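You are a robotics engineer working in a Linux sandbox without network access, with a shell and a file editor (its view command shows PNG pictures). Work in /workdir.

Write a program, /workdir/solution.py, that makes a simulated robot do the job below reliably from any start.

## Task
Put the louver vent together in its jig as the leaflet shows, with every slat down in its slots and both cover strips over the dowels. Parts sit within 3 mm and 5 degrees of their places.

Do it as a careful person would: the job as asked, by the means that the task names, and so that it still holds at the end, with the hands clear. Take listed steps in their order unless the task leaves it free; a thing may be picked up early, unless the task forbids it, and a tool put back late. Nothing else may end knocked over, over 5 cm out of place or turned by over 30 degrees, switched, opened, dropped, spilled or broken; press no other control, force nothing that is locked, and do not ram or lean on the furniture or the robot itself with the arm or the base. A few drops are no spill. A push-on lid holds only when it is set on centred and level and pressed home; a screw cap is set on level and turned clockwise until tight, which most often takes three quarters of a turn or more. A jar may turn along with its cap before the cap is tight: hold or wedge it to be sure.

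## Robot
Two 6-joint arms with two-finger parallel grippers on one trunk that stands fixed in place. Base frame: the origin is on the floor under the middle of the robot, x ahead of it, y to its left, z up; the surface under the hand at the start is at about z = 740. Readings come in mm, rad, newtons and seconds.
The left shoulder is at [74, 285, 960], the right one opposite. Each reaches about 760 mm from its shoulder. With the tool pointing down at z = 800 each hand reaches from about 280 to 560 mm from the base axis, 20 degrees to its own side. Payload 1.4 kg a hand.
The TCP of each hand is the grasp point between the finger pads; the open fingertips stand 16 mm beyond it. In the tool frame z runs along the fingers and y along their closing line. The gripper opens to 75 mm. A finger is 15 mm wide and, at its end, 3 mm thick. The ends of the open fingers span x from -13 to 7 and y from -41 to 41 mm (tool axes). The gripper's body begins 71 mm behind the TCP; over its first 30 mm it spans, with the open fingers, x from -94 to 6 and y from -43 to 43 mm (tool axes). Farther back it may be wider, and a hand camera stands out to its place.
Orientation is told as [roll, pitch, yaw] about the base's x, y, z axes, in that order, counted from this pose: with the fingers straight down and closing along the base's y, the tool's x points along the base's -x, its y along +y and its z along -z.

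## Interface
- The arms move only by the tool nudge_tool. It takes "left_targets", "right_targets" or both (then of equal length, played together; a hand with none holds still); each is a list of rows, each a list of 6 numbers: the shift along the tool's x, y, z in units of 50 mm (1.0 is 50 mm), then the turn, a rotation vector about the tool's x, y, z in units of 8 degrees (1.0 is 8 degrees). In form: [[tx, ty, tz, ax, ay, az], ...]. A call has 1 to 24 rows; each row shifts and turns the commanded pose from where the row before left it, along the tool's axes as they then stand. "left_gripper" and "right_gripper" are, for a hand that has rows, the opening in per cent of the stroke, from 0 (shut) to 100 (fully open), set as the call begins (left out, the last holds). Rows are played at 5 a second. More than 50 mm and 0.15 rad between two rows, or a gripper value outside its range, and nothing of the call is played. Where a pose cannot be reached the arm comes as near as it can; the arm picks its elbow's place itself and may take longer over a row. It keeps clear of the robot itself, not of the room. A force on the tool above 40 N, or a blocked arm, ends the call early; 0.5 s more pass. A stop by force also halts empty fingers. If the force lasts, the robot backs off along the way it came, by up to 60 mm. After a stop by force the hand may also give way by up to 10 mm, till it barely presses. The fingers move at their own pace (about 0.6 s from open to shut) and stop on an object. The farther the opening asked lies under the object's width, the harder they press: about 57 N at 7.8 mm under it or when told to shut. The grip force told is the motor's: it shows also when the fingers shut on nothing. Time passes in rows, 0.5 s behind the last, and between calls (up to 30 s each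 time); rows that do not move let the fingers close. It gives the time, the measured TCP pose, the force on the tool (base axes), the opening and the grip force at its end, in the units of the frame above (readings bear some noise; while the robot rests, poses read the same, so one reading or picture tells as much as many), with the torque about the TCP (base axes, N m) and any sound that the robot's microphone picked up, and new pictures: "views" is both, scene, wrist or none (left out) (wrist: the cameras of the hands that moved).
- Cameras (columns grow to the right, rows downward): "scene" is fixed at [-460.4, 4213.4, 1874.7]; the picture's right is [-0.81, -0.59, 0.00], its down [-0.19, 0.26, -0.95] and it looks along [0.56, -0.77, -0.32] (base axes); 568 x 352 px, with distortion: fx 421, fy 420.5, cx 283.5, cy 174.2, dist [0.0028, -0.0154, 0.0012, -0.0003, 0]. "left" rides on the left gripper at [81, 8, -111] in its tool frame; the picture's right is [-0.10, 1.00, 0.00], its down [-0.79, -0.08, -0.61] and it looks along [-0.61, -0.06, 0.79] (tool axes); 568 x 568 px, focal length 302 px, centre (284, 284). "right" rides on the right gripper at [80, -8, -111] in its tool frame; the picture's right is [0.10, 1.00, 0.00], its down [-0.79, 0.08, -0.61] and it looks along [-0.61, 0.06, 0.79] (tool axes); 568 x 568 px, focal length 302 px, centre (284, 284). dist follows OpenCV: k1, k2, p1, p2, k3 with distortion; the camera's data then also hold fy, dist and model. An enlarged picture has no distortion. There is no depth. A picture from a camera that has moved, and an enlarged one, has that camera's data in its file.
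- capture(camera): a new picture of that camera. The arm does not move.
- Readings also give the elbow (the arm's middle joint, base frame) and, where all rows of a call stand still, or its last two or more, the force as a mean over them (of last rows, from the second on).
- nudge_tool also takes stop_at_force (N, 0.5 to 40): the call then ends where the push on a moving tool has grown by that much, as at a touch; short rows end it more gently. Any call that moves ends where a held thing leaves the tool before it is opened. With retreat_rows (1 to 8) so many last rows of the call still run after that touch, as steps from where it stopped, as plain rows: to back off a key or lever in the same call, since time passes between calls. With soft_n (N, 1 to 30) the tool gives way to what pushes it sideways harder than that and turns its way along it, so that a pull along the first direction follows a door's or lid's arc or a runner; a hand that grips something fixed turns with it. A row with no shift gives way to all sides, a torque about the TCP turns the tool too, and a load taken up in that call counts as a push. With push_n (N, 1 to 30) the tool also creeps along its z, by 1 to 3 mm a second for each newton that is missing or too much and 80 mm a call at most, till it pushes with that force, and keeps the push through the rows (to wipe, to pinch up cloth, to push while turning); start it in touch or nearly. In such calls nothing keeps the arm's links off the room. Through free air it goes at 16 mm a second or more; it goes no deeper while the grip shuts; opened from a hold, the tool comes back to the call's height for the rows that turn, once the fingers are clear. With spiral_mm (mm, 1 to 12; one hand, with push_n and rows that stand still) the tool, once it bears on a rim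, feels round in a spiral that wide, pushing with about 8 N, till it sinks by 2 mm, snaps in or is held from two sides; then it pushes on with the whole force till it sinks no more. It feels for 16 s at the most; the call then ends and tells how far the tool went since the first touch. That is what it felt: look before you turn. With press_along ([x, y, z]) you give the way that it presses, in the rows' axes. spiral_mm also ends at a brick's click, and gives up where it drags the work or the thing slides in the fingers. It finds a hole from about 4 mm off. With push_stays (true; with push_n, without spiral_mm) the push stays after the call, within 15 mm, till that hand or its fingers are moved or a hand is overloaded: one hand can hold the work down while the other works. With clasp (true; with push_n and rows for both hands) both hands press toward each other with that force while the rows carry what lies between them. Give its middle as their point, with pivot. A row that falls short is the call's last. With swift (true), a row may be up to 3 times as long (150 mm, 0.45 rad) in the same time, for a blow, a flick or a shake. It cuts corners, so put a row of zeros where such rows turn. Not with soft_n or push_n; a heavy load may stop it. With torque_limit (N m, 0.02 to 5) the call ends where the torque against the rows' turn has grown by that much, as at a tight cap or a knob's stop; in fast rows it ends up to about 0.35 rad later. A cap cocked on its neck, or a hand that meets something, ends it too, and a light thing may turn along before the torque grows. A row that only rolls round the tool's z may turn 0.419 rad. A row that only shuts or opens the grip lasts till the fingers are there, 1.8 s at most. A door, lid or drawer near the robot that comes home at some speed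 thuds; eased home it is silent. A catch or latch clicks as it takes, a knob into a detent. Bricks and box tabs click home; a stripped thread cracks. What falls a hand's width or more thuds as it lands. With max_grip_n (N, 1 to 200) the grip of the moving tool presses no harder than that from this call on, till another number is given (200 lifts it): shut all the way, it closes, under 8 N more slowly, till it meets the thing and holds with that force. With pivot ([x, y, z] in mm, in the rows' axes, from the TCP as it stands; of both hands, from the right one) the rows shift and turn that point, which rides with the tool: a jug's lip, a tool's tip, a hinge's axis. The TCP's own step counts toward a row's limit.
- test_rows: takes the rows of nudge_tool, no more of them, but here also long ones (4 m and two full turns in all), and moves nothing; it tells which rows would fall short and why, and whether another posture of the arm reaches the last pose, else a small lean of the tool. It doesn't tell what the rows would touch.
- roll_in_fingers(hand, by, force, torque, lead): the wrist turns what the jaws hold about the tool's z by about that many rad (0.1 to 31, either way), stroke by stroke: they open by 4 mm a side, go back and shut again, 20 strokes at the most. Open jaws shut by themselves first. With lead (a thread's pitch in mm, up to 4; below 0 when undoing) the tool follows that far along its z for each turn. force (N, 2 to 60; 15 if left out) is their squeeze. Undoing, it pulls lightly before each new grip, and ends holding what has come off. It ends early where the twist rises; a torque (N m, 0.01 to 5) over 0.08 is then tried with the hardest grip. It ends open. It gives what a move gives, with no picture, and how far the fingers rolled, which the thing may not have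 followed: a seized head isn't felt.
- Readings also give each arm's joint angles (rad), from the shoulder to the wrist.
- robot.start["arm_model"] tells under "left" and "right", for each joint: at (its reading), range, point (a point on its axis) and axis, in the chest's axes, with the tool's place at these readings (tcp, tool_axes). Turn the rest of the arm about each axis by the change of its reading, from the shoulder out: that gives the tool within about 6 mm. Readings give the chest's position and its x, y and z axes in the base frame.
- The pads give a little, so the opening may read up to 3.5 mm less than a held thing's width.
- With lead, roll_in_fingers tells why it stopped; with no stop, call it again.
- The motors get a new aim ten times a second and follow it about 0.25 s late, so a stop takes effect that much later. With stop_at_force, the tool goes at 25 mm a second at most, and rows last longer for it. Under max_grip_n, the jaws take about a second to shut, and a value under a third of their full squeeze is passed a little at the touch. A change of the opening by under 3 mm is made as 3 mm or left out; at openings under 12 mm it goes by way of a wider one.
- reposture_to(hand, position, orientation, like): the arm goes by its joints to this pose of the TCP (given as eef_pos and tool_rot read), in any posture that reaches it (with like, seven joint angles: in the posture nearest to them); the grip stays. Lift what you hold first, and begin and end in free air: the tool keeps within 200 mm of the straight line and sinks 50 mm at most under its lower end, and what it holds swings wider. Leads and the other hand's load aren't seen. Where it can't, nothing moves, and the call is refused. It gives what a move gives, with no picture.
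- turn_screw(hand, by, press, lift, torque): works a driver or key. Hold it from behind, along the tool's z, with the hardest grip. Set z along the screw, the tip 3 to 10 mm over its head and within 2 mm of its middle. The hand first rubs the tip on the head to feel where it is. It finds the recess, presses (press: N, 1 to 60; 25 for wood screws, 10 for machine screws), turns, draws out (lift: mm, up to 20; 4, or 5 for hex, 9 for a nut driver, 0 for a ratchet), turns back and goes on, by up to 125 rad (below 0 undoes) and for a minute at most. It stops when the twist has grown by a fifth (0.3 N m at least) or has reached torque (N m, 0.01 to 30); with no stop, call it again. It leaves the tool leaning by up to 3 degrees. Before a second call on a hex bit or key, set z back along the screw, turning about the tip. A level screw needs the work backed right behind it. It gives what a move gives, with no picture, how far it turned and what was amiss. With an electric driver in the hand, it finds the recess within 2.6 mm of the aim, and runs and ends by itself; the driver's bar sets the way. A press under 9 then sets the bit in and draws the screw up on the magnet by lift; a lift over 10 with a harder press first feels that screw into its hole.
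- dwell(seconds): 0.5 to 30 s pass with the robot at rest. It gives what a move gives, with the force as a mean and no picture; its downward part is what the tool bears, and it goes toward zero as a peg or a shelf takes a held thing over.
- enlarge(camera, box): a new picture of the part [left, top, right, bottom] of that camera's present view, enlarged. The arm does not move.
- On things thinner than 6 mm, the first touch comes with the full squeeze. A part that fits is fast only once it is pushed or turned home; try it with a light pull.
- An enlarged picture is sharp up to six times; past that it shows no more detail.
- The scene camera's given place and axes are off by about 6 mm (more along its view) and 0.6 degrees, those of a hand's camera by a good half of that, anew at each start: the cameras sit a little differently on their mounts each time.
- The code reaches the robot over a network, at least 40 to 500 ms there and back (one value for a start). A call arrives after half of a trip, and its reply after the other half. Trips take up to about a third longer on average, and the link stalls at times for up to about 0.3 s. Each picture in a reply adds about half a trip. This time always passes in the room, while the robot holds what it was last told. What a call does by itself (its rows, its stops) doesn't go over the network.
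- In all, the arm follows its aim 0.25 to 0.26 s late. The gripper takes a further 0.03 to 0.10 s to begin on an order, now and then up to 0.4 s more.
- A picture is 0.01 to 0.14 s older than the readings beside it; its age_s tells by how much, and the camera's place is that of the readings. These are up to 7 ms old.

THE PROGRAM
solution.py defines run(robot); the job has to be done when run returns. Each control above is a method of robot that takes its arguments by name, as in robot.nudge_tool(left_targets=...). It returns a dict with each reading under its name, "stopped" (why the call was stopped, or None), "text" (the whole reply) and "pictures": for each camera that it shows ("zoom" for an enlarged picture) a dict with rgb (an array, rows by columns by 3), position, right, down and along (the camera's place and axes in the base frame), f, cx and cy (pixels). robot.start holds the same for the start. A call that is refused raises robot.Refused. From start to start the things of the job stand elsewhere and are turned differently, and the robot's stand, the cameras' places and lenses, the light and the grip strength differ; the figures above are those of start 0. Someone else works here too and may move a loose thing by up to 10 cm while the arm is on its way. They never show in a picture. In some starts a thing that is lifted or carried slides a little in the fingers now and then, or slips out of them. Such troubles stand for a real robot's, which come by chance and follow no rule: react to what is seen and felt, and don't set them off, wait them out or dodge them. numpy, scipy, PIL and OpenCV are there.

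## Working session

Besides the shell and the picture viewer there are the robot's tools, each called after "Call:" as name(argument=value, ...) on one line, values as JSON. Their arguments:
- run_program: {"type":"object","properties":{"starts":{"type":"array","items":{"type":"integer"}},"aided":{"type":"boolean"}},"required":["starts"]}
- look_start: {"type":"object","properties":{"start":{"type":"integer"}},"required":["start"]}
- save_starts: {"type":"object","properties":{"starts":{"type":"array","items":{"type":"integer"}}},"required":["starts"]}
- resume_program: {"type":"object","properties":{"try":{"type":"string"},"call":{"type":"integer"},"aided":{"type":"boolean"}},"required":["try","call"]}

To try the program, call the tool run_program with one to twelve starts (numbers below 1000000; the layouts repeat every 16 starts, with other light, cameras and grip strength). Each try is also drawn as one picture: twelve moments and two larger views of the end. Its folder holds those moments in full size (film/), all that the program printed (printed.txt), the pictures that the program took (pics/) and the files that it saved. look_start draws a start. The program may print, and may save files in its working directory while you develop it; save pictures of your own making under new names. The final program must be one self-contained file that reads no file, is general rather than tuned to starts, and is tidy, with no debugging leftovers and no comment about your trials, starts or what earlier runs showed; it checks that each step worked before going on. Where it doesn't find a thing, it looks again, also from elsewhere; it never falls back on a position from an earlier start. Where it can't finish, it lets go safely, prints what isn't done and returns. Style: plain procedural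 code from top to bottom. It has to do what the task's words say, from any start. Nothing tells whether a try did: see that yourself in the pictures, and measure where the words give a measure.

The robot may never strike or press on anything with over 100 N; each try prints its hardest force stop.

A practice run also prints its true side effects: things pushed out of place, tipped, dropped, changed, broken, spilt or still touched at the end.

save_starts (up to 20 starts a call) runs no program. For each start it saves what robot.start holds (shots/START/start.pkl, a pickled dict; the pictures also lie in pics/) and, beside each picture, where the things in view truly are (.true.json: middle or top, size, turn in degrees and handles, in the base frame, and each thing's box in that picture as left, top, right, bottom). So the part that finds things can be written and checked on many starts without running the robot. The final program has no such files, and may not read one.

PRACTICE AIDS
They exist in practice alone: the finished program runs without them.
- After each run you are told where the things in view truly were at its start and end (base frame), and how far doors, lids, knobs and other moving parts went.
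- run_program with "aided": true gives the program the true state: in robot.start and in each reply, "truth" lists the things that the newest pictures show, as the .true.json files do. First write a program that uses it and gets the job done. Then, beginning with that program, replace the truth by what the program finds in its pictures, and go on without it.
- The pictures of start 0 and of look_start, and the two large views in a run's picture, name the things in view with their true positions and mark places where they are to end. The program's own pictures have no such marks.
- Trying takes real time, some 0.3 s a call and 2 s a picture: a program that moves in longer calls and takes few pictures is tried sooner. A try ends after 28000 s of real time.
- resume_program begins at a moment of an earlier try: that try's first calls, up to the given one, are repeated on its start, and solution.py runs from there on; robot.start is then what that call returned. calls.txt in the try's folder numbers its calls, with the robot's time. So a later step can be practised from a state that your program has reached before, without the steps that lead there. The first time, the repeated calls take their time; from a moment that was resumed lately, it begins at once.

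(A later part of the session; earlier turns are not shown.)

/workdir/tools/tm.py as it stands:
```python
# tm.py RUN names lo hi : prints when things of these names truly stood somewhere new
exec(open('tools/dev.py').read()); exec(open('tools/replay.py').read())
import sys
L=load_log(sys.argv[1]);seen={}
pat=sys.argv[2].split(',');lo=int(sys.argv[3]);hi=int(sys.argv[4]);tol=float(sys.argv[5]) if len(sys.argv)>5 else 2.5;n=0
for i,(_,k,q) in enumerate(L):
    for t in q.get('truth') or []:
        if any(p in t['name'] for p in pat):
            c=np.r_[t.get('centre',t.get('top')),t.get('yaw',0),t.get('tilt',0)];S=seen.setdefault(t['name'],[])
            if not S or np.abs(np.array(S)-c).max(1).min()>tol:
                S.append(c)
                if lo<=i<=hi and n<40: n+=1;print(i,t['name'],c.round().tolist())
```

Call:
run_program(starts=[400,401,402,403,404,405,406,407,409,410,413,415], aided=true)

```text
start 400: the program ran to its end; ended at 1844 s after 701 calls; force stops 0; side effects: lv stile near on the floor; picture: runs/024_start400/film.png
truly, at the start (base frame, mm): slotted stile middle [470.0, 347.0, 759.0], turned 6.0 degrees; short rail middle [579.0, -222.0, 759.0], turned -93.0 degrees; cover strip middle [470.0, 503.0, 746.0], turned 0.0 degrees; slotted stile middle [518.0, 438.0, 759.0], turned -3.0 degrees; short rail middle [713.0, -287.0, 759.0], turned 75.0 degrees; cover strip middle [543.0, 595.0, 746.0], turned -9.0 degrees; louver slat middle [311.0, -199.0, 766.0], turned -179.0 degrees; louver slat middle [339.0, -195.0, 766.0], turned -179.0 degrees; louver slat middle [367.0, -192.0, 766.0], turned -179.0 degrees; louver slat middle [395.0, -189.0, 766.0], turned -179.0 degrees; louver slat middle [423.0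, -186.0, 766.0], turned -179.0 degrees; louver slat middle [450.0, -182.0, 766.0], turned -179.0 degrees; louver slat middle [478.0, -179.0, 766.0], turned -179.0 degrees; louver slat middle [506.0, -176.0, 766.0], turned -179.0 degrees; dowel middle [350.0, -348.0, 774.0], turned -123.0 degrees; dowel middle [388.0, -373.0, 774.0], turned -123.0 degrees
truly, at the end (base frame, mm): slotted stile middle [108.0, 423.0, 19.0], turned 143.0 degrees; short rail middle [426.0, 342.0, 759.0], turned 9.0 degrees; cover strip middle [470.0, 503.0, 746.0], turned 0.0 degrees; slotted stile middle [500.0, 118.0, 775.0], turned -112.0 degrees; short rail middle [594.0, 432.0, 759.0], turned 8.0 degrees; cover strip middle [543.0, 595.0, 746.0], turned -9.0 degrees; louver slat middle [311.0, -199.0, 766.0], turned -179.0 degrees; louver slat middle [339.0, -195.0, 766.0], turned -179.0 degrees; louver slat middle [367.0, -192.0, 766.0], turned -179.0 degrees; louver slat middle [395.0, -189.0, 766.0], turned -179.0 degrees; louver slat middle [423.0, -186.0, 766.0], turned -179.0 degrees; louver slat middle [450.0, -182.0, 766.0], turned -179.0 degrees; louver slat middle [478.0, -179.0, 766.0], turned -179.0 degrees; louver slat middle [506.0, -176.0, 766.0], turned -179.0 degrees; dowel middle [350.0, -348.0, 774.0], turned -123.0 degrees; dowel middle [388.0, -373.0, 774.0], turned -123.0 degrees
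Stopped: the rail 1 did not go in. Not done: left rail, right rail, far left dowel, near left dowel, far right dowel, near right dowel, slat 1 from the left, slat 2 from the left, slat 3 from the left, slat 4 from the left, slat 5 from the left, slat 6 from the left, slat 7 from the left, slat 8 from the left, far strip, near strip.
seated 2

start 401: the program ran to its end; ended at 2444 s after 912 calls; force stops 0; side effects: none; picture: runs/024_start401/film.png
truly, at the start (base frame, mm): slotted stile middle [388.0, 331.0, 759.0], turned 0.0 degrees; short rail middle [480.0, -295.0, 759.0], turned -90.0 degrees; cover strip middle [405.0, 468.0, 746.0], turned 0.0 degrees; slotted stile middle [395.0, 394.0, 759.0], turned 0.0 degrees; short rail middle [558.0, -304.0, 759.0], turned 94.0 degrees; cover strip middle [498.0, 547.0, 746.0], turned -7.0 degrees; louver slat middle [202.0, -241.0, 766.0], turned 178.0 degrees; louver slat middle [230.0, -239.0, 766.0], turned 177.0 degrees; louver slat middle [258.0, -237.0, 766.0], turned 179.0 degrees; louver slat middle [285.0, -235.0, 766.0], turned 178.0 degrees; louver slat middle [313.0, -233.0, 766.0], turned 178.0 degrees; louver slat middle [341.0, -231.0, 766.0], turned 176.0 degrees; louver slat middle [369.0, -229.0, 766.0], turned 178.0 degrees; louver slat middle [397.0, -227.0, 766.0], turned 178.0 degrees; dowel middle [260.0, -426.0, 774.0], turned -112.0 degrees; dowel middle [302.0, -443.0, 774.0], turned -112.0 degrees
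truly, at the end (base frame, mm): slotted stile middle [258.0, 69.0, 771.0], turned -90.0 degrees; short rail middle [348.0, 333.0, 759.0], turned -22.0 degrees; cover strip middle [405.0, 468.0, 746.0], turned 0.0 degrees; slotted stile middle [454.0, 70.0, 773.0], turned -90.0 degrees; short rail middle [558.0, -304.0, 759.0], turned 94.0 degrees; cover strip middle [498.0, 547.0, 746.0], turned -7.0 degrees; louver slat middle [202.0, -241.0, 766.0], turned 178.0 degrees; louver slat middle [230.0, -239.0, 766.0], turned 177.0 degrees; louver slat middle [258.0, -237.0, 766.0], turned 179.0 degrees; louver slat middle [285.0, -235.0, 766.0], turned 178.0 degrees; louver slat middle [313.0, -233.0, 766.0], turned 178.0 degrees; louver slat middle [341.0, -231.0, 766.0], turned 176.0 degrees; louver slat middle [369.0, -229.0, 766.0], turned 178.0 degrees; louver slat middle [397.0, -227.0, 766.0], turned 178.0 degrees; dowel middle [218.0, -409.0, 774.0], turned -112.0 degrees; dowel middle [260.0, -426.0, 774.0], turned -112.0 degrees
Stopped: the rail 2 did not go in. Not done: left rail, right rail, far left dowel, near left dowel, far right dowel, near right dowel, slat 1 from the left, slat 2 from the left, slat 3 from the left, slat 4 from the left, slat 5 from the left, slat 6 from the left, slat 7 from the left, slat 8 from the left, far strip, near strip.
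The left hand was not drawn back: the arm was stopped.
seated 2

start 402: the program ran to its end; ended at 2551 s after 1023 calls; force stops 0; side effects: none; picture: runs/024_start402/film.png
truly, at the start (base frame, mm): slotted stile middle [521.0, 289.0, 759.0], turned 174.0 degrees; short rail middle [554.0, -245.0, 759.0], turned -89.0 degrees; cover strip middle [462.0, 457.0, 746.0], turned 1.0 degrees; slotted stile middle [447.0, 382.0, 759.0], turned 2.0 degrees; short rail middle [630.0, -289.0, 759.0], turned 88.0 degrees; cover strip middle [493.0, 591.0, 746.0], turned -173.0 degrees; louver slat middle [305.0, -216.0, 766.0], turned 90.0 degrees; louver slat middle [333.0, -216.0, 766.0], turned 90.0 degrees; louver slat middle [361.0, -216.0, 766.0], turned 180.0 degrees; louver slat middle [389.0, -217.0, 766.0], turned 90.0 degrees; louver slat middle [417.0, -217.0, 766.0], turned 90.0 degrees; louver slat middle [445.0, -217.0, 766.0], turned 90.0 degrees; louver slat middle [473.0, -217.0, 766.0], turned 90.0 degrees; louver slat middle [501.0, -217.0, 766.0], turned 90.0 degrees; dowel middle [311.0, -413.0, 774.0], turned -91.0 degrees; dowel middle [356.0, -413.0, 774.0], turned -91.0 degrees
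truly, at the end (base frame, mm): slotted stile middle [358.0, 71.0, 771.0], turned -90.0 degrees; short rail middle [459.0, 220.0, 771.0], turned 0.0 degrees; cover strip middle [560.0, 70.0, 796.0], turned 90.0 degrees; slotted stile middle [561.0, 70.0, 771.0], turned -90.0 degrees; short rail middle [459.0, -79.0, 771.0], turned 0.0 degrees; cover strip middle [358.0, 71.0, 796.0], turned 90.0 degrees; louver slat middle [460.0, 178.0, 772.0], turned -90.0 degrees; louver slat middle [460.0, 147.0, 772.0], turned -90.0 degrees; louver slat middle [460.0, 117.0, 772.0], turned -90.0 degrees; louver slat middle [459.0, 86.0, 772.0], turned -90.0 degrees; louver slat middle [460.0, 56.0, 772.0], turned -90.0 degrees; louver slat middle [459.0, 25.0, 772.0], turned -90.0 degrees; louver slat middle [460.0, -5.0, 772.0], turned -90.0 degrees; louver slat middle [459.0, -36.0, 772.0], turned -90.0 degrees; dowel middle [358.0, -78.0, 781.0], turned -30.0 degrees; dowel middle [561.0, -78.0, 781.0], turned -45.0 degrees
seated 18

start 403: the program ran to its end; ended at 4052 s after 1742 calls; force stops 0; side effects: none; picture: runs/024_start403/film.png
truly, at the start (base frame, mm): slotted stile middle [510.0, 323.0, 759.0], turned 3.0 degrees; short rail middle [469.0, -478.0, 759.0], turned -2.0 degrees; cover strip middle [520.0, 453.0, 746.0], turned 0.0 degrees; slotted stile middle [506.0, 399.0, 759.0], turned -1.0 degrees; short rail middle [730.0, -306.0, 759.0], turned -146.0 degrees; cover strip middle [622.0, 582.0, 746.0], turned -163.0 degrees; louver slat middle [375.0, -218.0, 766.0], turned 90.0 degrees; louver slat middle [403.0, -219.0, 766.0], turned 179.0 degrees; louver slat middle [431.0, -220.0, 766.0], turned 90.0 degrees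; louver slat middle [459.0, -221.0, 766.0], turned 90.0 degrees; louver slat middle [487.0, -221.0, 766.0], turned 90.0 degrees; louver slat middle [515.0, -222.0, 766.0], turned 90.0 degrees; louver slat middle [543.0, -223.0, 766.0], turned 90.0 degrees; louver slat middle [571.0, -224.0, 766.0], turned 90.0 degrees; dowel middle [417.0, -356.0, 774.0], turned -93.0 degrees; dowel middle [462.0, -358.0, 774.0], turned -93.0 degrees
truly, at the end (base frame, mm): 
Stopped: the strip 2 was not found. Not done: near strip.
seated 17

start 404: the program ran to its end; ended at 2270 s after 1021 calls; force stops 0; side effects: none; picture: runs/024_start404/film.png
truly, at the start (base frame, mm): slotted stile middle [526.0, 349.0, 759.0], turned 0.0 degrees; short rail middle [709.0, -89.0, 759.0], turned 93.0 degrees; cover strip middle [635.0, 487.0, 746.0], turned 5.0 degrees; slotted stile middle [555.0, 412.0, 759.0], turned -3.0 degrees; short rail middle [544.0, -415.0, 759.0], turned 176.0 degrees; cover strip middle [501.0, 594.0, 746.0], turned -166.0 degrees; louver slat middle [351.0, -186.0, 766.0], turned 90.0 degrees; louver slat middle [379.0, -189.0, 766.0], turned 90.0 degrees; louver slat middle [407.0, -192.0, 766.0], turned 90.0 degrees; louver slat middle [435.0, -195.0, 766.0], turned 90.0 degrees; louver slat middle [463.0, -198.0, 766.0], turned 90.0 degrees; louver slat middle [491.0, -201.0, 766.0], turned 90.0 degrees; louver slat middle [518.0, -203.0, 766.0], turned 90.0 degrees; louver slat middle [546.0, -206.0, 766.0], turned 90.0 degrees; dowel middle [360.0, -331.0, 774.0], turned -96.0 degrees; dowel middle [404.0, -336.0, 774.0], turned -96.0 degrees
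truly, at the end (base frame, mm): slotted stile middle [408.0, 120.0, 771.0], turned -90.0 degrees; short rail middle [509.0, -29.0, 771.0], turned 0.0 degrees; cover strip middle [408.0, 121.0, 796.0], turned -90.0 degrees; slotted stile middle [611.0, 120.0, 771.0], turned -90.0 degrees; short rail middle [509.0, 270.0, 771.0], turned 0.0 degrees; cover strip middle [610.0, 121.0, 796.0], turned 90.0 degrees; louver slat middle [509.0, 228.0, 772.0], turned -90.0 degrees; louver slat middle [510.0, 197.0, 772.0], turned -90.0 degrees; louver slat middle [509.0, 167.0, 772.0], turned -90.0 degrees; louver slat middle [509.0, 136.0, 772.0], turned -90.0 degrees; louver slat middle [509.0, 106.0, 772.0], turned -90.0 degrees; louver slat middle [509.0, 75.0, 772.0], turned -90.0 degrees; louver slat middle [510.0, 45.0, 772.0], turned -90.0 degrees; louver slat middle [509.0, 14.0, 772.0], turned -90.0 degrees; dowel middle [408.0, -28.0, 781.0], turned -76.0 degrees; dowel middle [611.0, -29.0, 781.0], turned -61.0 degrees
seated 18

start 405: the program ran to its end; ended at 3128 s after 1154 calls; force stops 0; side effects: none; picture: runs/024_start405/film.png
truly, at the start (base frame, mm): slotted stile middle [487.0, 304.0, 759.0], turned -1.0 degrees; short rail middle [565.0, -267.0, 759.0], turned -89.0 degrees; cover strip middle [621.0, 448.0, 746.0], turned 2.0 degrees; slotted stile middle [455.0, 372.0, 759.0], turned 0.0 degrees; short rail middle [623.0, -70.0, 759.0], turned -90.0 degrees; cover strip middle [556.0, 553.0, 746.0], turned 4.0 degrees; louver slat middle [298.0, -261.0, 766.0], turned -173.0 degrees; louver slat middle [326.0, -258.0, 766.0], turned 179.0 degrees; louver slat middle [354.0, -255.0, 766.0], turned 179.0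 degrees; louver slat middle [382.0, -252.0, 766.0], turned 179.0 degrees; louver slat middle [410.0, -249.0, 766.0], turned 179.0 degrees; louver slat middle [438.0, -246.0, 766.0], turned 179.0 degrees; louver slat middle [465.0, -243.0, 766.0], turned 179.0 degrees; louver slat middle [493.0, -240.0, 766.0], turned 179.0 degrees; dowel middle [362.0, -452.0, 774.0], turned -75.0 degrees; dowel middle [406.0, -440.0, 774.0], turned -75.0 degrees
truly, at the end (base frame, mm): slotted stile middle [358.0, 71.0, 771.0], turned -90.0 degrees; short rail middle [460.0, 220.0, 771.0], turned 0.0 degrees; cover strip middle [358.0, 71.0, 796.0], turned -90.0 degrees; slotted stile middle [561.0, 70.0, 771.0], turned -90.0 degrees; short rail middle [460.0, -79.0, 771.0], turned 180.0 degrees; cover strip middle [560.0, 70.0, 796.0], turned -90.0 degrees; louver slat middle [459.0, 178.0, 772.0], turned -90.0 degrees; louver slat middle [459.0, 147.0, 772.0], turned -90.0 degrees; louver slat middle [461.0, 117.0, 772.0], turned -90.0 degrees; louver slat middle [460.0, 86.0, 772.0], turned -90.0 degrees; louver slat middle [460.0, 56.0, 772.0], turned -90.0 degrees; louver slat middle [459.0, -5.0, 772.0], turned -90.0 degrees; louver slat middle [460.0, -36.0, 772.0], turned -90.0 degrees; louver slat middle [459.0, 25.0, 772.0], turned -90.0 degrees; dowel middle [358.0, -79.0, 781.0], turned -14.0 degrees; dowel middle [561.0, -79.0, 781.0], turned -45.0 degrees
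seated 18

start 406: the program ran to its end; ended at 2646 s after 985 calls; force stops 0; side effects: none; picture: runs/024_start406/film.png
truly, at the start (base frame, mm): slotted stile middle [520.0, 331.0, 759.0], turned 1.0 degrees; short rail middle [562.0, -225.0, 759.0], turned -90.0 degrees; cover strip middle [470.0, 494.0, 746.0], turned 1.0 degrees; slotted stile middle [530.0, 394.0, 759.0], turned -2.0 degrees; short rail middle [699.0, -230.0, 759.0], turned -121.0 degrees; cover strip middle [488.0, 583.0, 746.0], turned -11.0 degrees; louver slat middle [305.0, -203.0, 766.0], turned 0.0 degrees; louver slat middle [333.0, -201.0, 766.0], turned 90.0 degrees; louver slat middle [361.0, -199.0, 766.0], turned 90.0 degrees; louver slat middle [388.0, -197.0, 766.0], turned 0.0 degrees; louver slat middle [416.0, -195.0, 766.0], turned 0.0 degrees; louver slat middle [444.0, -193.0, 766.0], turned 90.0 degrees; louver slat middle [472.0, -192.0, 766.0], turned 0.0 degrees; louver slat middle [500.0, -190.0, 766.0], turned 0.0 degrees; dowel middle [310.0, -389.0, 774.0], turned -78.0 degrees; dowel middle [354.0, -380.0, 774.0], turned -78.0 degrees
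truly, at the end (base frame, mm): slotted stile middle [359.0, 121.0, 771.0], turned -90.0 degrees; short rail middle [460.0, 270.0, 771.0], turned 0.0 degrees; cover strip middle [561.0, 121.0, 796.0], turned -90.0 degrees; slotted stile middle [561.0, 121.0, 771.0], turned -90.0 degrees; short rail middle [459.0, -29.0, 771.0], turned -180.0 degrees; cover strip middle [359.0, 121.0, 796.0], turned -90.0 degrees; louver slat middle [460.0, 228.0, 772.0], turned -90.0 degrees; louver slat middle [459.0, 197.0, 772.0], turned -90.0 degrees; louver slat middle [459.0, 167.0, 772.0], turned -90.0 degrees; louver slat middle [459.0, 136.0, 772.0], turned -90.0 degrees; louver slat middle [460.0, 106.0, 772.0], turned -90.0 degrees; louver slat middle [460.0, 75.0, 772.0], turned -90.0 degrees; louver slat middle [460.0, 45.0, 772.0], turned -90.0 degrees; louver slat middle [460.0, 14.0, 772.0], turned -90.0 degrees; dowel middle [358.0, -29.0, 781.0], turned -175.0 degrees; dowel middle [561.0, -29.0, 781.0], turned 45.0 degrees
seated 18

start 407: the program ran to its end; ended at 2231 s after 939 calls; force stops 0; side effects: none; picture: runs/024_start407/film.png
truly, at the start (base frame, mm): slotted stile middle [402.0, 338.0, 759.0], turned 1.0 degrees; short rail middle [511.0, -151.0, 759.0], turned -99.0 degrees; cover strip middle [463.0, 649.0, 746.0], turned -174.0 degrees; slotted stile middle [394.0, 457.0, 759.0], turned 1.0 degrees; short rail middle [639.0, -154.0, 759.0], turned 77.0 degrees; cover strip middle [409.0, 551.0, 746.0], turned -174.0 degrees; louver slat middle [212.0, -199.0, 766.0], turned 179.0 degrees; louver slat middle [240.0, -201.0, 766.0], turned 178.0 degrees; louver slat middle [268.0, -202.0, 766.0], turned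 176.0 degrees; louver slat middle [296.0, -204.0, 766.0], turned 179.0 degrees; louver slat middle [324.0, -206.0, 766.0], turned 179.0 degrees; louver slat middle [352.0, -207.0, 766.0], turned 176.0 degrees; louver slat middle [380.0, -209.0, 766.0], turned 179.0 degrees; louver slat middle [408.0, -211.0, 766.0], turned 179.0 degrees; dowel middle [369.0, -403.0, 774.0], turned -64.0 degrees; dowel middle [409.0, -383.0, 774.0], turned -64.0 degrees
truly, at the end (base frame, mm): slotted stile middle [258.0, 120.0, 771.0], turned -90.0 degrees; short rail middle [360.0, 270.0, 771.0], turned 0.0 degrees; cover strip middle [258.0, 121.0, 796.0], turned 90.0 degrees; slotted stile middle [461.0, 120.0, 771.0], turned -90.0 degrees; short rail middle [360.0, -29.0, 771.0], turned 180.0 degrees; cover strip middle [460.0, 120.0, 796.0], turned 90.0 degrees; louver slat middle [360.0, 14.0, 772.0], turned -90.0 degrees; louver slat middle [359.0, 45.0, 772.0], turned -90.0 degrees; louver slat middle [361.0, 75.0, 772.0], turned -90.0 degrees; louver slat middle [359.0, 106.0, 772.0], turned -90.0 degrees; louver slat middle [359.0, 136.0, 772.0], turned -90.0 degrees; louver slat middle [359.0, 167.0, 772.0], turned -90.0 degrees; louver slat middle [359.0, 197.0, 772.0], turned -90.0 degrees; louver slat middle [359.0, 228.0, 772.0], turned -90.0 degrees; dowel middle [461.0, -29.0, 781.0], turned -16.0 degrees; dowel middle [259.0, -29.0, 781.0], turned 119.0 degrees
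seated 18

start 409: the program ran to its end; ended at 2433 s after 1045 calls; force stops 0; side effects: none; picture: runs/024_start409/film.png
truly, at the start (base frame, mm): slotted stile middle [437.0, 255.0, 759.0], turned 0.0 degrees; short rail middle [416.0, -517.0, 759.0], turned -179.0 degrees; cover strip middle [465.0, 441.0, 746.0], turned -4.0 degrees; slotted stile middle [409.0, 325.0, 759.0], turned 0.0 degrees; short rail middle [654.0, -322.0, 759.0], turned 91.0 degrees; cover strip middle [518.0, 526.0, 746.0], turned 2.0 degrees; louver slat middle [250.0, -273.0, 766.0], turned 90.0 degrees; louver slat middle [278.0, -273.0, 766.0], turned 90.0 degrees; louver slat middle [306.0, -273.0, 766.0], turned 90.0 degrees; louver slat middle [334.0, -273.0, 766.0], turned 90.0 degrees; louver slat middle [362.0, -273.0, 766.0], turned 90.0 degrees; louver slat middle [390.0, -273.0, 766.0], turned 90.0 degrees; louver slat middle [418.0, -273.0, 766.0], turned 90.0 degrees; louver slat middle [446.0, -274.0, 766.0], turned 90.0 degrees; dowel middle [354.0, -446.0, 774.0], turned -78.0 degrees; dowel middle [398.0, -437.0, 774.0], turned -78.0 degrees
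truly, at the end (base frame, mm): 
Stopped: no way to take it was found. Not done: slat 7 from the left, slat 8 from the left, far strip, near strip.
seated 14

start 410: the program ran to its end; ended at 2890 s after 1099 calls; force stops 0; side effects: none; picture: runs/024_start410/film.png
truly, at the start (base frame, mm): slotted stile middle [537.0, 358.0, 759.0], turned -3.0 degrees; short rail middle [616.0, -233.0, 759.0], turned -94.0 degrees; cover strip middle [536.0, 512.0, 746.0], turned -1.0 degrees; slotted stile middle [529.0, 447.0, 759.0], turned 0.0 degrees; short rail middle [788.0, -321.0, 759.0], turned -51.0 degrees; cover strip middle [575.0, 600.0, 746.0], turned -2.0 degrees; louver slat middle [358.0, -195.0, 766.0], turned 178.0 degrees; louver slat middle [386.0, -197.0, 766.0], turned 176.0 degrees; louver slat middle [414.0, -199.0, 766.0], turned 176.0 degrees; louver slat middle [442.0, -201.0, 766.0], turned 178.0 degrees; louver slat middle [470.0, -203.0, 766.0], turned 178.0 degrees; louver slat middle [498.0, -205.0, 766.0], turned 176.0 degrees; louver slat middle [526.0, -207.0, 766.0], turned 178.0 degrees; louver slat middle [554.0, -209.0, 766.0], turned 178.0 degrees; dowel middle [371.0, -351.0, 774.0], turned -86.0 degrees; dowel middle [506.0, -341.0, 774.0], turned -86.0 degrees
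truly, at the end (base frame, mm): slotted stile middle [408.0, 121.0, 771.0], turned -90.0 degrees; short rail middle [510.0, 270.0, 771.0], turned 0.0 degrees; cover strip middle [611.0, 120.0, 796.0], turned -90.0 degrees; slotted stile middle [611.0, 121.0, 771.0], turned -90.0 degrees; short rail middle [510.0, -29.0, 771.0], turned 0.0 degrees; cover strip middle [408.0, 120.0, 796.0], turned -90.0 degrees; louver slat middle [510.0, 228.0, 772.0], turned 90.0 degrees; louver slat middle [509.0, 197.0, 772.0], turned -90.0 degrees; louver slat middle [510.0, 167.0, 772.0], turned -90.0 degrees; louver slat middle [511.0, 136.0, 772.0], turned -90.0 degrees; louver slat middle [510.0, 106.0, 772.0], turned -90.0 degrees; louver slat middle [511.0, 75.0, 772.0], turned -90.0 degrees; louver slat middle [510.0, 45.0, 772.0], turned -90.0 degrees; louver slat middle [511.0, 14.0, 772.0], turned -90.0 degrees; dowel middle [409.0, -29.0, 781.0], turned -15.0 degrees; dowel middle [611.0, -29.0, 781.0], turned -149.0 degrees
seated 18

start 413: the program ran to its end; ended at 2354 s after 1042 calls; force stops 0; side effects: none; picture: runs/024_start413/film.png
truly, at the start (base frame, mm): slotted stile middle [546.0, 346.0, 759.0], turned -3.0 degrees; short rail middle [606.0, -193.0, 759.0], turned -92.0 degrees; cover strip middle [569.0, 505.0, 746.0], turned 4.0 degrees; slotted stile middle [533.0, 430.0, 759.0], turned -4.0 degrees; short rail middle [687.0, -204.0, 759.0], turned 97.0 degrees; cover strip middle [570.0, 579.0, 746.0], turned 4.0 degrees; louver slat middle [349.0, -180.0, 766.0], turned 178.0 degrees; louver slat middle [377.0, -181.0, 766.0], turned 178.0 degrees; louver slat middle [405.0, -181.0, 766.0], turned 176.0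 degrees; louver slat middle [433.0, -182.0, 766.0], turned 178.0 degrees; louver slat middle [461.0, -183.0, 766.0], turned 178.0 degrees; louver slat middle [488.0, -184.0, 766.0], turned 176.0 degrees; louver slat middle [516.0, -185.0, 766.0], turned 178.0 degrees; louver slat middle [544.0, -186.0, 766.0], turned 178.0 degrees; dowel middle [425.0, -411.0, 774.0], turned -72.0 degrees; dowel middle [468.0, -396.0, 774.0], turned -72.0 degrees
truly, at the end (base frame, mm): slotted stile middle [408.0, 121.0, 771.0], turned -90.0 degrees; short rail middle [510.0, 270.0, 771.0], turned 0.0 degrees; cover strip middle [611.0, 120.0, 796.0], turned -90.0 degrees; slotted stile middle [611.0, 121.0, 771.0], turned -90.0 degrees; short rail middle [510.0, -29.0, 771.0], turned 0.0 degrees; cover strip middle [409.0, 120.0, 796.0], turned -90.0 degrees; louver slat middle [509.0, 228.0, 772.0], turned -90.0 degrees; louver slat middle [510.0, 197.0, 772.0], turned -90.0 degrees; louver slat middle [511.0, 167.0, 772.0], turned -90.0 degrees; louver slat middle [510.0, 136.0, 772.0], turned -90.0 degrees; louver slat middle [510.0, 106.0, 772.0], turned -90.0 degrees; louver slat middle [511.0, 75.0, 772.0], turned -90.0 degrees; louver slat middle [510.0, 45.0, 772.0], turned -90.0 degrees; louver slat middle [510.0, 14.0, 772.0], turned -90.0 degrees; dowel middle [409.0, -28.0, 781.0], turned 16.0 degrees; dowel middle [611.0, -29.0, 781.0], turned 45.0 degrees
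seated 18

start 415: the program ran to its end; ended at 2504 s after 997 calls; force stops 0; side effects: none; picture: runs/024_start415/film.png
truly, at the start (base frame, mm): slotted stile middle [366.0, 361.0, 759.0], turned 1.0 degrees; short rail middle [497.0, -257.0, 759.0], turned -77.0 degrees; cover strip middle [367.0, 510.0, 746.0], turned -178.0 degrees; slotted stile middle [368.0, 432.0, 759.0], turned -1.0 degrees; short rail middle [683.0, -227.0, 759.0], turned -100.0 degrees; cover strip middle [359.0, 579.0, 746.0], turned -3.0 degrees; louver slat middle [203.0, -201.0, 766.0], turned -48.0 degrees; louver slat middle [231.0, -198.0, 766.0], turned -14.0 degrees; louver slat middle [259.0, -196.0, 766.0], turned -14.0 degrees; louver slat middle [286.0, -194.0, 766.0], turned -48.0 degrees; louver slat middle [314.0, -192.0, 766.0], turned -48.0 degrees; louver slat middle [342.0, -190.0, 766.0], turned -14.0 degrees; louver slat middle [370.0, -188.0, 766.0], turned -48.0 degrees; louver slat middle [398.0, -186.0, 766.0], turned -48.0 degrees; dowel middle [264.0, -372.0, 774.0], turned -103.0 degrees; dowel middle [308.0, -382.0, 774.0], turned -103.0 degrees
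truly, at the end (base frame, mm): slotted stile middle [258.0, 120.0, 771.0], turned -90.0 degrees; short rail middle [360.0, 269.0, 771.0], turned -180.0 degrees; cover strip middle [460.0, 120.0, 796.0], turned 90.0 degrees; slotted stile middle [461.0, 121.0, 771.0], turned -90.0 degrees; short rail middle [360.0, -29.0, 771.0], turned 0.0 degrees; cover strip middle [258.0, 120.0, 796.0], turned -90.0 degrees; louver slat middle [360.0, 14.0, 772.0], turned -90.0 degrees; louver slat middle [359.0, 45.0, 772.0], turned -90.0 degrees; louver slat middle [361.0, 75.0, 772.0], turned -90.0 degrees; louver slat middle [359.0, 106.0, 772.0], turned -90.0 degrees; louver slat middle [359.0, 136.0, 772.0], turned -90.0 degrees; louver slat middle [360.0, 167.0, 772.0], turned -90.0 degrees; louver slat middle [360.0, 197.0, 772.0], turned -90.0 degrees; louver slat middle [359.0, 228.0, 772.0], turned -90.0 degrees; dowel middle [461.0, -28.0, 781.0], turned 47.0 degrees; dowel middle [258.0, -29.0, 781.0], turned -90.0 degrees
seated 18
```

```bash
cd /workdir; python3 tools/sum.py 024 | cut -c1-260; for s in 400 401; do echo == $s; grep -n "DROP\|SETBACK\|SEAT\|find\|put_away\|push_home" runs/024_start$s/trace.txt | cut -c1-170 | head -50; done
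```

```text
start400 ['[701] END 2 t=1695 cpu=124 rss=463'] legs 38
     [59] DROP far stile ['glide', 'g', 'take', 'g'] [505.8 434.6; [61] glide : arm was stopped; [63] search ['far stile']; [176] take : rail 2 was not where it had been; [177] search ['rail 2']; [198] DROP rail 2 ['go', 'g', 'leave', 'g'] [ 581.9 -229.6 8; [2
     worst [(99, 'slat 7 from the left'), (99, 'slat 8 from the left')]
start401 ['[912] END 2 t=2438 cpu=124 rss=489'] legs 47
     [146] DROP rail 2 ['go', 'g', 'leave', 'g'] [543.4 26.7 790.; [148] go : arm was stopped; [150] search ['rail 2']; [193] put_in : rail 2 did not go in; [203] put_in : rail 2 had slid in fingers; [244] settle : hand did not get to its place; [270] put_in :
     worst [(99, 'slat 7 from the left'), (99, 'slat 8 from the left')]
start402 ['[1023] END 18 t=2206 cpu=137 rss=435'] legs 49
     [177] DROP rail 1 ['go', 'g', 'leave', 'g'] [ 478. -143.1 90; [179] go : arm was stopped; [181] search ['rail 1']; [248] DROP rail 2 ['go', 'g', 'put_in', 'g'] [462.3 -88.2 82; [250] go : arm was stopped; [252] search ['rail 2']; [268] take : rail 2 was n
     worst [(99, 'far left dowel'), (99, 'far right dowel')]
start403 ['[1742] END 17 t=3370 cpu=699 rss=540'] legs 59
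     [213] DROP rail 1 ['go', 'g', 'put_in', 'g'] [ 605. -117.8 8; [215] go : arm was stopped; [217] search ['rail 1']; [465] go : there is no free way; [749] put_in : slat 6 had slid in fingers; [788] take : slat 7 was not where it had been; [789] search ['co
     worst [(2.1, 'slat 7 from the left'), (99, 'near strip')]
start404 ['[1021] END 18 t=2005 cpu=132 rss=391'] legs 45
     [149] DROP rail 1 ['glide', 'g', 'settle', 'g'] [ 461.8 -148; [151] glide : arm was stopped; [153] search ['rail 1']; [710] take : slat 3 was not where it had been; [711] search ['comb']; [752] put_in : slat 3 had slid in fingers; [796] take : fingers mis
     worst [(99, 'far right dowel'), (99, 'near left dowel')]
start405 ['[1154] END 18 t=2658 cpu=257 rss=433'] legs 65
     [66] DROP far stile ['glide', 'g', 'settle', 'g'] [547.5 73.; [68] glide : arm was stopped; [70] search ['far stile']; [105] glide : arm was stopped; [107] search ['far stile']; [199] DROP near stile ['go', 'g', 'go', 'g'] [449.7 211.6 83; [201] go : arm 
     worst [(1.9, 'slat 7 from the left'), (2.3, 'slat 3 from the left')]
start406 ['[985] END 18 t=2324 cpu=124 rss=433'] legs 48
     [213] DROP rail 2 ['glide', 'g', 'settle', 'g'] [451.4 -36.2; [215] glide : arm was stopped; [233] put_in : rail 2 had slid in fingers; [639] DROP slat 5 ['go', 'g', 'put_in', 'g'] [461.6 80. 842.; [641] go : arm was stopped; [643] search ['slat 5']; [924
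     worst [(1.8, 'slat 7 from the left'), (2.0, 'slat 3 from the left')]
start407 ['[939] END 18 t=2064 cpu=112 rss=458'] legs 43
     [66] DROP far stile ['glide', 'g', 'settle', 'g'] [455.3 115; [68] glide : arm was stopped; [178] DROP rail 2 ['glide', 'g', 'take', 'g'] [ 629.1 -161.7; [180] glide : arm was stopped; [182] search ['rail 2']; [229] put_in : rail 2 did not go in; [417] ta
     worst [(2.2, 'slat 7 from the left'), (2.3, 'slat 6 from the left')]
start409 ['[1045] END 14 t=2091 cpu=182 rss=457'] legs 47
     [194] DROP rail 1 ['glide', 'g', 'take', 'g'] [ 652.1 -312.1; [196] glide : arm was stopped; [198] search ['rail 1']; [226] take : fingers missed rail 1; [227] search ['rail 1']; [791] DROP slat 7 ['go', 'g', 'put_in', 'g'] [ 313.1 -207.7 ; [793] go : arm
     worst [(99, 'slat 7 from the left'), (99, 'slat 8 from the left')]
start410 ['[1099] END 18 t=2545 cpu=140 rss=417'] legs 53
     [168] DROP rail 2 ['go', 'g', 'put_in', 'g'] [503.1 273. 817; [170] go : arm was stopped; [172] search ['rail 2']; [495] put_in : slat 1 did not go in; [636] put_in : slat 3 did not go in; [679] DROP slat 4 ['glide', 'g', 'settle', 'g'] [510.8 117.4; [681
     worst [(1.9, 'slat 6 from the left'), (1.9, 'slat 8 from the left')]
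start413 ['[1042] END 18 t=2061 cpu=130 rss=431'] legs 50
     [118] DROP near stile ['glide', 'g', 'settle', 'g'] [408.4 1; [120] glide : arm was stopped; [128] put_in : near stile had slid in fingers; [709] DROP slat 5 ['glide', 'g', 'settle', 'g'] [507.5 82.3 ; [711] glide : arm was stopped; [713] search ['slat 5'
     worst [(2.2, 'slat 6 from the left'), (2.3, 'slat 3 from the left')]
start415 ['[997] END 18 t=2239 cpu=162 rss=430'] legs 53
     [151] DROP rail 2 ['go', 'g', 'put_in', 'g'] [510.1 10.8 865; [153] go : arm was stopped; [155] search ['rail 2']; [200] go : there is no free way; [201] go : there is no free way; [202] go : there is no free way; [486] go : arm was stopped; [565] put_in 
     worst [(2.3, 'slat 6 from the left'), (99, 'near left dowel')]
== 400
1:[41]   find ['comb'] True [('comb', [403.0, -189.0, 750.0], 97)] v 3 15
2:[41]   find ['near stile', 'far stile'] True [('far stile', [512.0, 438.0, 759.0], -2)] v 3 15
3:[41]   find ['near stile'] True [('near stile', [464.0, 347.0, 759.0], 6)] v 3 15
4:[41]   find ['strip 1'] True [('strip 1', [536.0, 595.0, 746.0], 171)] v 3 15
5:[41]   find ['strip 2'] True [('strip 2', [463.0, 503.0, 746.0], 0)] v 3 15
6:[41]   find ['rail 1'] True [('rail 1', [708.0, -290.0, 759.0], 75)] v 3 15
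7:[41]   find ['rail 2'] True [('rail 2', [573.0, -225.0, 759.0], 87)] v 3 15
8:[41]   find ['block'] True [('block', [401.0, -388.0, 751.0], 147)] v 3 15
9:[41]   find ['leaflet'] True [('leaflet', [804.0, 159.0, 872.0], 79)] v 3 15
10:[42] SEAT 0 far stile t=135 cpu=19
15:[59]   DROP far stile ['glide', 'g', 'take', 'g'] [505.8 434.6 802.1]
16:[61] SETBACK in glide : the arm was stopped
18:[70]   find ['far stile'] True [('far stile', [504.0, 448.0, 759.0], -3)] v 19 20
36:[119] SEAT 1 near stile t=263 cpu=28
56:[168] SEAT 2 left rail t=362 cpu=32
60:[176] SETBACK in take : the rail 2 was not where it had been
62:[184]   find ['rail 2'] True [('rail 2', [606.0, -301.0, 759.0], 88)] v 47 48
68:[198]   DROP rail 2 ['go', 'g', 'leave', 'g'] [ 581.9 -229.6  861.1]
69:[200] SETBACK in go : the arm was stopped
71:[209]   find ['rail 2'] True [('rail 2', [625.0, -237.0, 760.0], -73)] v 51 52
89:[257] SETBACK in settle : the hand did not get to its place
93:[266] SETBACK in put_in : the rail 2 had slid in the fingers
110:[308] SETBACK in put_in : the rail 2 did not go in
118:[327] SETBACK in put_in : the rail 2 did not go in
122:[337] SETBACK in put_in : the rail 2 had slid in the fingers
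135:[379] SETBACK in settle : the hand did not get to its place
138:[392] SETBACK in settle : the hand did not get to its place
146:[411] SETBACK in put_in : the rail 2 did not go in
150:[418] SETBACK in glide : the arm was stopped
151:[419]   put_away ['left']
153:[420] SETBACK in go : the arm was stopped
154:[421]   put_away ['left']
156:[422] SETBACK in go : the arm was stopped
157:[423]   put_away ['left']
159:[424] SETBACK in go : the arm was stopped
160:[425]   put_away ['left']
162:[426] SETBACK in go : the arm was stopped
165:[435]   find ['rail 2'] True [('rail 2', [419.0, 341.0, 759.0], -170)] v 86 87
170:[445] SETBACK in take : the rail 1 was not where it had been
172:[453]   find ['rail 1'] True [('rail 1', [770.0, -284.0, 759.0], 119)] v 90 91
177:[466]   DROP rail 1 ['glide', 'g', 'take', 'g'] [ 790.  -264.5  777.2]
178:[468] SETBACK in glide : the arm was stopped
180:[478]   find ['rail 1'] True [('rail 1', [794.0, -265.0, 759.0], 126)] v 94 95
190:[502] SETBACK in go : the arm was stopped
201:[529] SETBACK in settle : the hand did not get to its place
215:[555] SETBACK in put_in : the rail 1 did not go in
228:[580] SETBACK in put_in : the rail 1 did not go in
242:[608] SETBACK in put_in : the rail 1 did not go in
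243:[609]   put_away ['left']
258:[645] SETBACK in put_in : the rail 1 did not go in
== 401
1:[41]   find ['comb'] True [('comb', [297.0, -245.0, 750.0], -88)] v 3 15
2:[41]   find ['near stile', 'far stile'] True [('near stile', [405.0, 318.0, 759.0], -2)] v 3 15
3:[41]   find ['far stile'] True [('far stile', [414.0, 380.0, 759.0], -2)] v 3 15
4:[41]   find ['strip 1'] True [('strip 1', [426.0, 453.0, 746.0], 178)] v 3 15
5:[41]   find ['strip 2'] True [('strip 2', [522.0, 529.0, 746.0], 171)] v 3 15
6:[41]   find ['rail 1'] True [('rail 1', [553.0, -324.0, 759.0], 92)] v 3 15
7:[41]   find ['rail 2'] True [('rail 2', [475.0, -312.0, 759.0], 88)] v 3 15
8:[41]   find ['block'] True [('block', [270.0, -445.0, 751.0], 156)] v 3 15
9:[41]   find ['leaflet'] True [('leaflet', [735.0, 47.0, 873.0], 99)] v 3 15
10:[42] SEAT 0 far stile t=134 cpu=19
26:[83] SEAT 1 near stile t=210 cpu=24
44:[124] SEAT 2 left rail t=286 cpu=29
52:[146]   DROP rail 2 ['go', 'g', 'leave', 'g'] [543.4  26.7 790.7]
53:[148] SETBACK in go : the arm was stopped
55:[157]   find ['rail 2'] True [('rail 2', [545.0, 22.0, 759.0], -94)] v 36 37
68:[193] SETBACK in put_in : the rail 2 did not go in
72:[203] SETBACK in put_in : the rail 2 had slid in the fingers
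85:[244] SETBACK in settle : the hand did not get to its place
98:[270] SETBACK in put_in : the rail 2 did not go in
110:[295] SETBACK in put_in : the rail 2 did not go in
126:[336] SETBACK in put_in : the rail 2 did not go in
132:[351] SETBACK in put_in : the rail 2 did not go in
139:[367] SETBACK in put_in : the rail 2 did not go in
161:[416] SETBACK in glide : the arm was stopped
173:[437] SETBACK in glide : the arm was stopped
186:[467] SETBACK in put_in : the rail 2 did not go in
207:[518] SETBACK in put_in : the rail 2 did not go in
218:[545] SETBACK in put_in : the rail 2 did not go in
230:[573] SETBACK in put_in : the rail 2 did not go in
253:[624] SETBACK in put_in : the rail 2 did not go in
267:[652] SETBACK in put_in : the rail 2 did not go in
280:[680] SETBACK in put_in : the rail 2 did not go in
298:[722] SETBACK in put_in : the rail 2 did not go in
311:[750] SETBACK in put_in : the rail 2 did not go in
317:[767] SETBACK in put_in : the rail 2 did not go in
335:[811] SETBACK in put_in : the rail 2 did not go in
349:[838] SETBACK in put_in : the rail 2 did not go in
357:[856] SETBACK in put_in : the rail 2 did not go in
374:[900] SETBACK in put_in : the rail 2 did not go in
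375:[902]   put_away ['left']
380:[909] SETBACK in go : the arm was stopped
```

```bash
cd /workdir; awk -F'[][]' '$2>=120 && $2<=275' runs/024_start401/trace.txt | cut -c1-200; python3 tools/tm.py 024_start401 stile,rail 80 300 1.5
```

```text
[124]   refit near stile True v [30, 31] moved [ 0.   0.3 -0.4  0.5  0.1 -0.1] tally [130, 146, 23, 29] [86, 113, 12, 17]
[124]   off [-0.  -0.4 -0.2 -0.  -0.1 -0.6] F 
[124] SEAT 2 left rail t=286 cpu=29
[125] LEG rail 2 right cost 3.6 tip [-15.9   0.    1.9] z [0.71, 0.0, -0.71] open 58 askew 0 lift 0.0 rel 54
[130]   refit rail 2 True v [33] moved [-0.2 -0.3  0.4  0.   0.2  0.1] tally [58, 60, 0, 0]
[134]   refit rail 2 True v [34] moved [-0.3  0.3  0.3 -0.1 -0.  -0. ] tally [58, 73, 24, 30]
[137]   settle r 1 [-0.9  0.3 -0.8 -0.3  0.2 -0.1]
[139]   grip r 0 -> 37.6 57.2N
[143]   refit rail 2 True v [35] moved [ 3.1  0.   1.9  0.6 -0.1  0.1] tally [43, 55, 3, 4]
[144] LEG rail 2 right cost 10.3 tip [-19.1   0.    0.1] z [0.71, -0.01, -0.71] stop [547.5  31.  759. ] aloft False
[146]   DROP rail 2 ['go', 'g', 'leave', 'g'] [543.4  26.7 790.7]
[148] SETBACK in go : the arm was stopped
[150]   search ['rail 2']
[157]   find ['rail 2'] True [('rail 2', [545.0, 22.0, 759.0], -94)] v 36 37
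[159] LEG rail 2 left cost 1.8 tip [30.2  0.  -1.3] z [-0.21, 0.0, -0.98] open 58 askew 0 lift 0.0 rel 54
[159]   park ['right']
[165]   refit rail 2 True v [38] moved [ 1.1  0.6  0.6  0.  -0.3 -0.2] tally [45, 48, 10, 12]
[168]   settle l 3 [-0.9 -0.2  0.   0.1 -0.  -0.1]
[170]   grip l 0 -> 37.6 56.9N
[174]   refit rail 2 True v [39] moved [-1.1  0.2 -4.2  0.1 -0.2 -0.3] tally [17, 22, 3, 3]
[175] LEG rail 2 left cost 0.1 tip [31.3 -0.   2.9] z [-0.21, -0.0, -0.98] lift 0.0 rel 54
[184]   refit rail 2 True v [40, 41] moved [-1.  -0.   0.6  0.3  0.1  0.1] tally [53, 66, 15, 23] [20, 23, 3, 3]
[188]   settle l 4 [ 1.4 -0.3 -3.8  0.2  0.   0. ]
[190]   off [ 0.5  1.  32.2  0.5  2.5 31.6] F [0.4, 1.7, 14.4]
[191]   off [-2.6  1.4 33.2 -2.7  0.4 29.7] F [0.6, 2.0, 9.0]
[192]   off [-2.8  1.5 33.3 -2.8  0.5 29.1] F [0.0, 0.6, 13.0]
[193] SETBACK in put_in : the rail 2 did not go in
[194] LEG rail 2 left cost 1.1 tip [32.2 -0.1  2.3] z [-0.21, -0.01, -0.98] lift 0.0 rel 54
[198]   settle l 3 [-2.8 -0.6  1.8  0.  -0.3 -0.1]
[203]   refit rail 2 True v [42, 43] moved [  3.2  -0.3  -5.8  -0.3 -12.4   0.3] tally [46, 51, 16, 21] [19, 19, 0, 0]
[203] SETBACK in put_in : the rail 2 had slid in the fingers
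[204] LEG rail 2 left cost 7.9 tip [30.2  0.   1.7] z [-0.41, -0.0, -0.91] stop [352.8 346.3 759. ] aloft False
[209]   refit rail 2 True v [44] moved [ 0.   0.1 -0.1  0.4 -0.  -0. ] tally [33, 57, 7, 15]
[213]   grip l 56 -> 55.6 0.1N
[215]   off [ 20.6 228.  -13.3 -60.4  48.2 -11.3] F 
[215] LEG rail 2 left cost 0.6 tip [-0.7  0.  -1.5] z [0.21, 0.0, -0.98] open 58 askew 0 lift 0.0 rel 54
[215]   park ['right']
[222]   refit rail 2 True v [46] moved [ 1.4 -0.3 -0.4  0.1 -0.3  0.3] tally [44, 47, 11, 12]
[226]   grip l 0 -> 37.6 56.7N
[230]   refit rail 2 True v [47] moved [-0.2 -0.1 -1.2 -0.1  0.1 -0. ] tally [36, 50, 0, 0]
[231] LEG rail 2 left cost 0.0 tip [-0.5  0.1 -0.3] z [0.21, 0.0, -0.98] lift 0.0 rel 54
[233]   settle l 1 [ 2.2  0.7  1.6 -0.1  0.4 -0. ]
[240]   refit rail 2 True v [49, 50] moved [ 0.2 -0.   0.2 -0.5  0.3 -0. ] tally [60, 74, 19, 26] [37, 50, 0, 0]
[244] SETBACK in settle : the hand did not get to its place
[245] LEG rail 2 left cost 1.0 tip [-0.7  0.2 -0.5] z [0.21, 0.01, -0.98] lift 0.0 rel 54
[247]   settle l 1 [ 0.3 -1.1  0.4  0.  -0.   0.2]
[253]   refit rail 2 True v [52, 53] moved [ 0.5  0.1  0.2  0.2 -5.5  0.2] tally [61, 74, 21, 29] [28, 32, 0, 0]
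[256]   settle l 3 [-0.  -0.5 -0.4 -0.1 -0.1  0.1]
[258]   off [ 1.4 -0.3 15.2  1.4 -1.5 15.8] F [0.1, 1.0, -0.7]
[259]   off [ 1.9 -0.1 12.7  1.8 -0.9 15. ] F [-0.4, 1.0, 0.7]
[260]   off [ 2.3 -0.4  9.7  2.3 -1.5 12.1] F [-3.3, 0.6, 7.8]
[261]   off [ 0.6  0.9 10.1  0.6 -0.5 11.3] F [-0.6, 1.7, 4.0]
[262]   off [ 0.6  1.3 10.1  0.6 -0.  10.8] F [-1.3, 0.5, 8.5]
[263]   off [ 0.4  1.4 10.   0.4  0.1 10.5] F [1.3, 0.6, 12.0]
[269]   refit rail 2 True v [55, 56] moved [ 0.3  0.1  0.5 -0.  -5.2  0.1] tally [44, 56, 24, 35] [18, 20, 0, 0]
[269]   off [ 0.8  0.7 -0.3 -0.2  0.4 22.1] F [-0.7, 0.0, 0.5]
[270] SETBACK in put_in : the rail 2 did not go in
[271] LEG rail 2 left cost 4.0 tip [-1.6  0.1 -1. ] z [0.03, 0.01, -1.0] lift 0.0 rel 54
92 slotted stile [389.0, 331.0, 783.0, 0.0, 0.0]
93 slotted stile [390.0, 331.0, 823.0, 0.0, 0.0]
99 slotted stile [278.0, 89.0, 808.0, -84.0, 0.0]
100 slotted stile [265.0, 76.0, 803.0, -89.0, 0.0]
101 slotted stile [262.0, 77.0, 801.0, -90.0, 0.0]
102 slotted stile [263.0, 75.0, 804.0, -90.0, 0.0]
109 slotted stile [264.0, 75.0, 794.0, -90.0, 2.0]
110 slotted stile [258.0, 70.0, 778.0, -90.0, 1.0]
112 slotted stile [258.0, 70.0, 775.0, -90.0, 1.0]
113 slotted stile [259.0, 71.0, 771.0, -90.0, 0.0]
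140 short rail [477.0, -297.0, 780.0, -90.0, 1.0]
141 short rail [476.0, -297.0, 820.0, -90.0, 1.0]
145 short rail [540.0, 39.0, 789.0, -93.0, 1.0]
147 short rail [540.0, 38.0, 759.0, -93.0, 0.0]
171 short rail [536.0, 42.0, 779.0, -93.0, 1.0]
172 short rail [529.0, 44.0, 813.0, -93.0, 1.0]
176 short rail [365.0, 217.0, 813.0, -180.0, 1.0]
176 slotted stile [432.0, 70.0, 775.0, -91.0, 90.0]
177 short rail [366.0, 223.0, 813.0, -180.0, 1.0]
178 short rail [364.0, 222.0, 816.0, -180.0, 0.0]
185 short rail [364.0, 222.0, 810.0, -180.0, 3.0]
187 slotted stile [430.0, 70.0, 775.0, -92.0, 90.0]
188 short rail [363.0, 222.0, 802.0, -179.0, 9.0]
189 short rail [363.0, 221.0, 797.0, -179.0, 13.0]
191 slotted stile [259.0, 69.0, 771.0, -90.0, 0.0]
191 short rail [359.0, 220.0, 797.0, -180.0, 13.0]
193 short rail [361.0, 220.0, 799.0, -179.0, 11.0]
193 slotted stile [427.0, 71.0, 775.0, -93.0, 90.0]
195 short rail [361.0, 220.0, 797.0, -179.0, 12.0]
197 short rail [362.0, 223.0, 802.0, -179.0, 13.0]
198 short rail [362.0, 222.0, 808.0, -179.0, 13.0]
205 short rail [344.0, 308.0, 828.0, -86.0, 5.0]
206 short rail [332.0, 358.0, 796.0, -49.0, 2.0]
210 short rail [330.0, 360.0, 776.0, -48.0, 2.0]
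211 short rail [338.0, 358.0, 778.0, -48.0, 1.0]
212 short rail [339.0, 358.0, 759.0, -48.0, 1.0]
227 short rail [338.0, 358.0, 786.0, -48.0, 0.0]
228 short rail [338.0, 357.0, 824.0, -48.0, 1.0]
232 short rail [362.0, 225.0, 816.0, 0.0, 0.0]
241 short rail [372.0, 222.0, 808.0, 0.0, 5.0]
```

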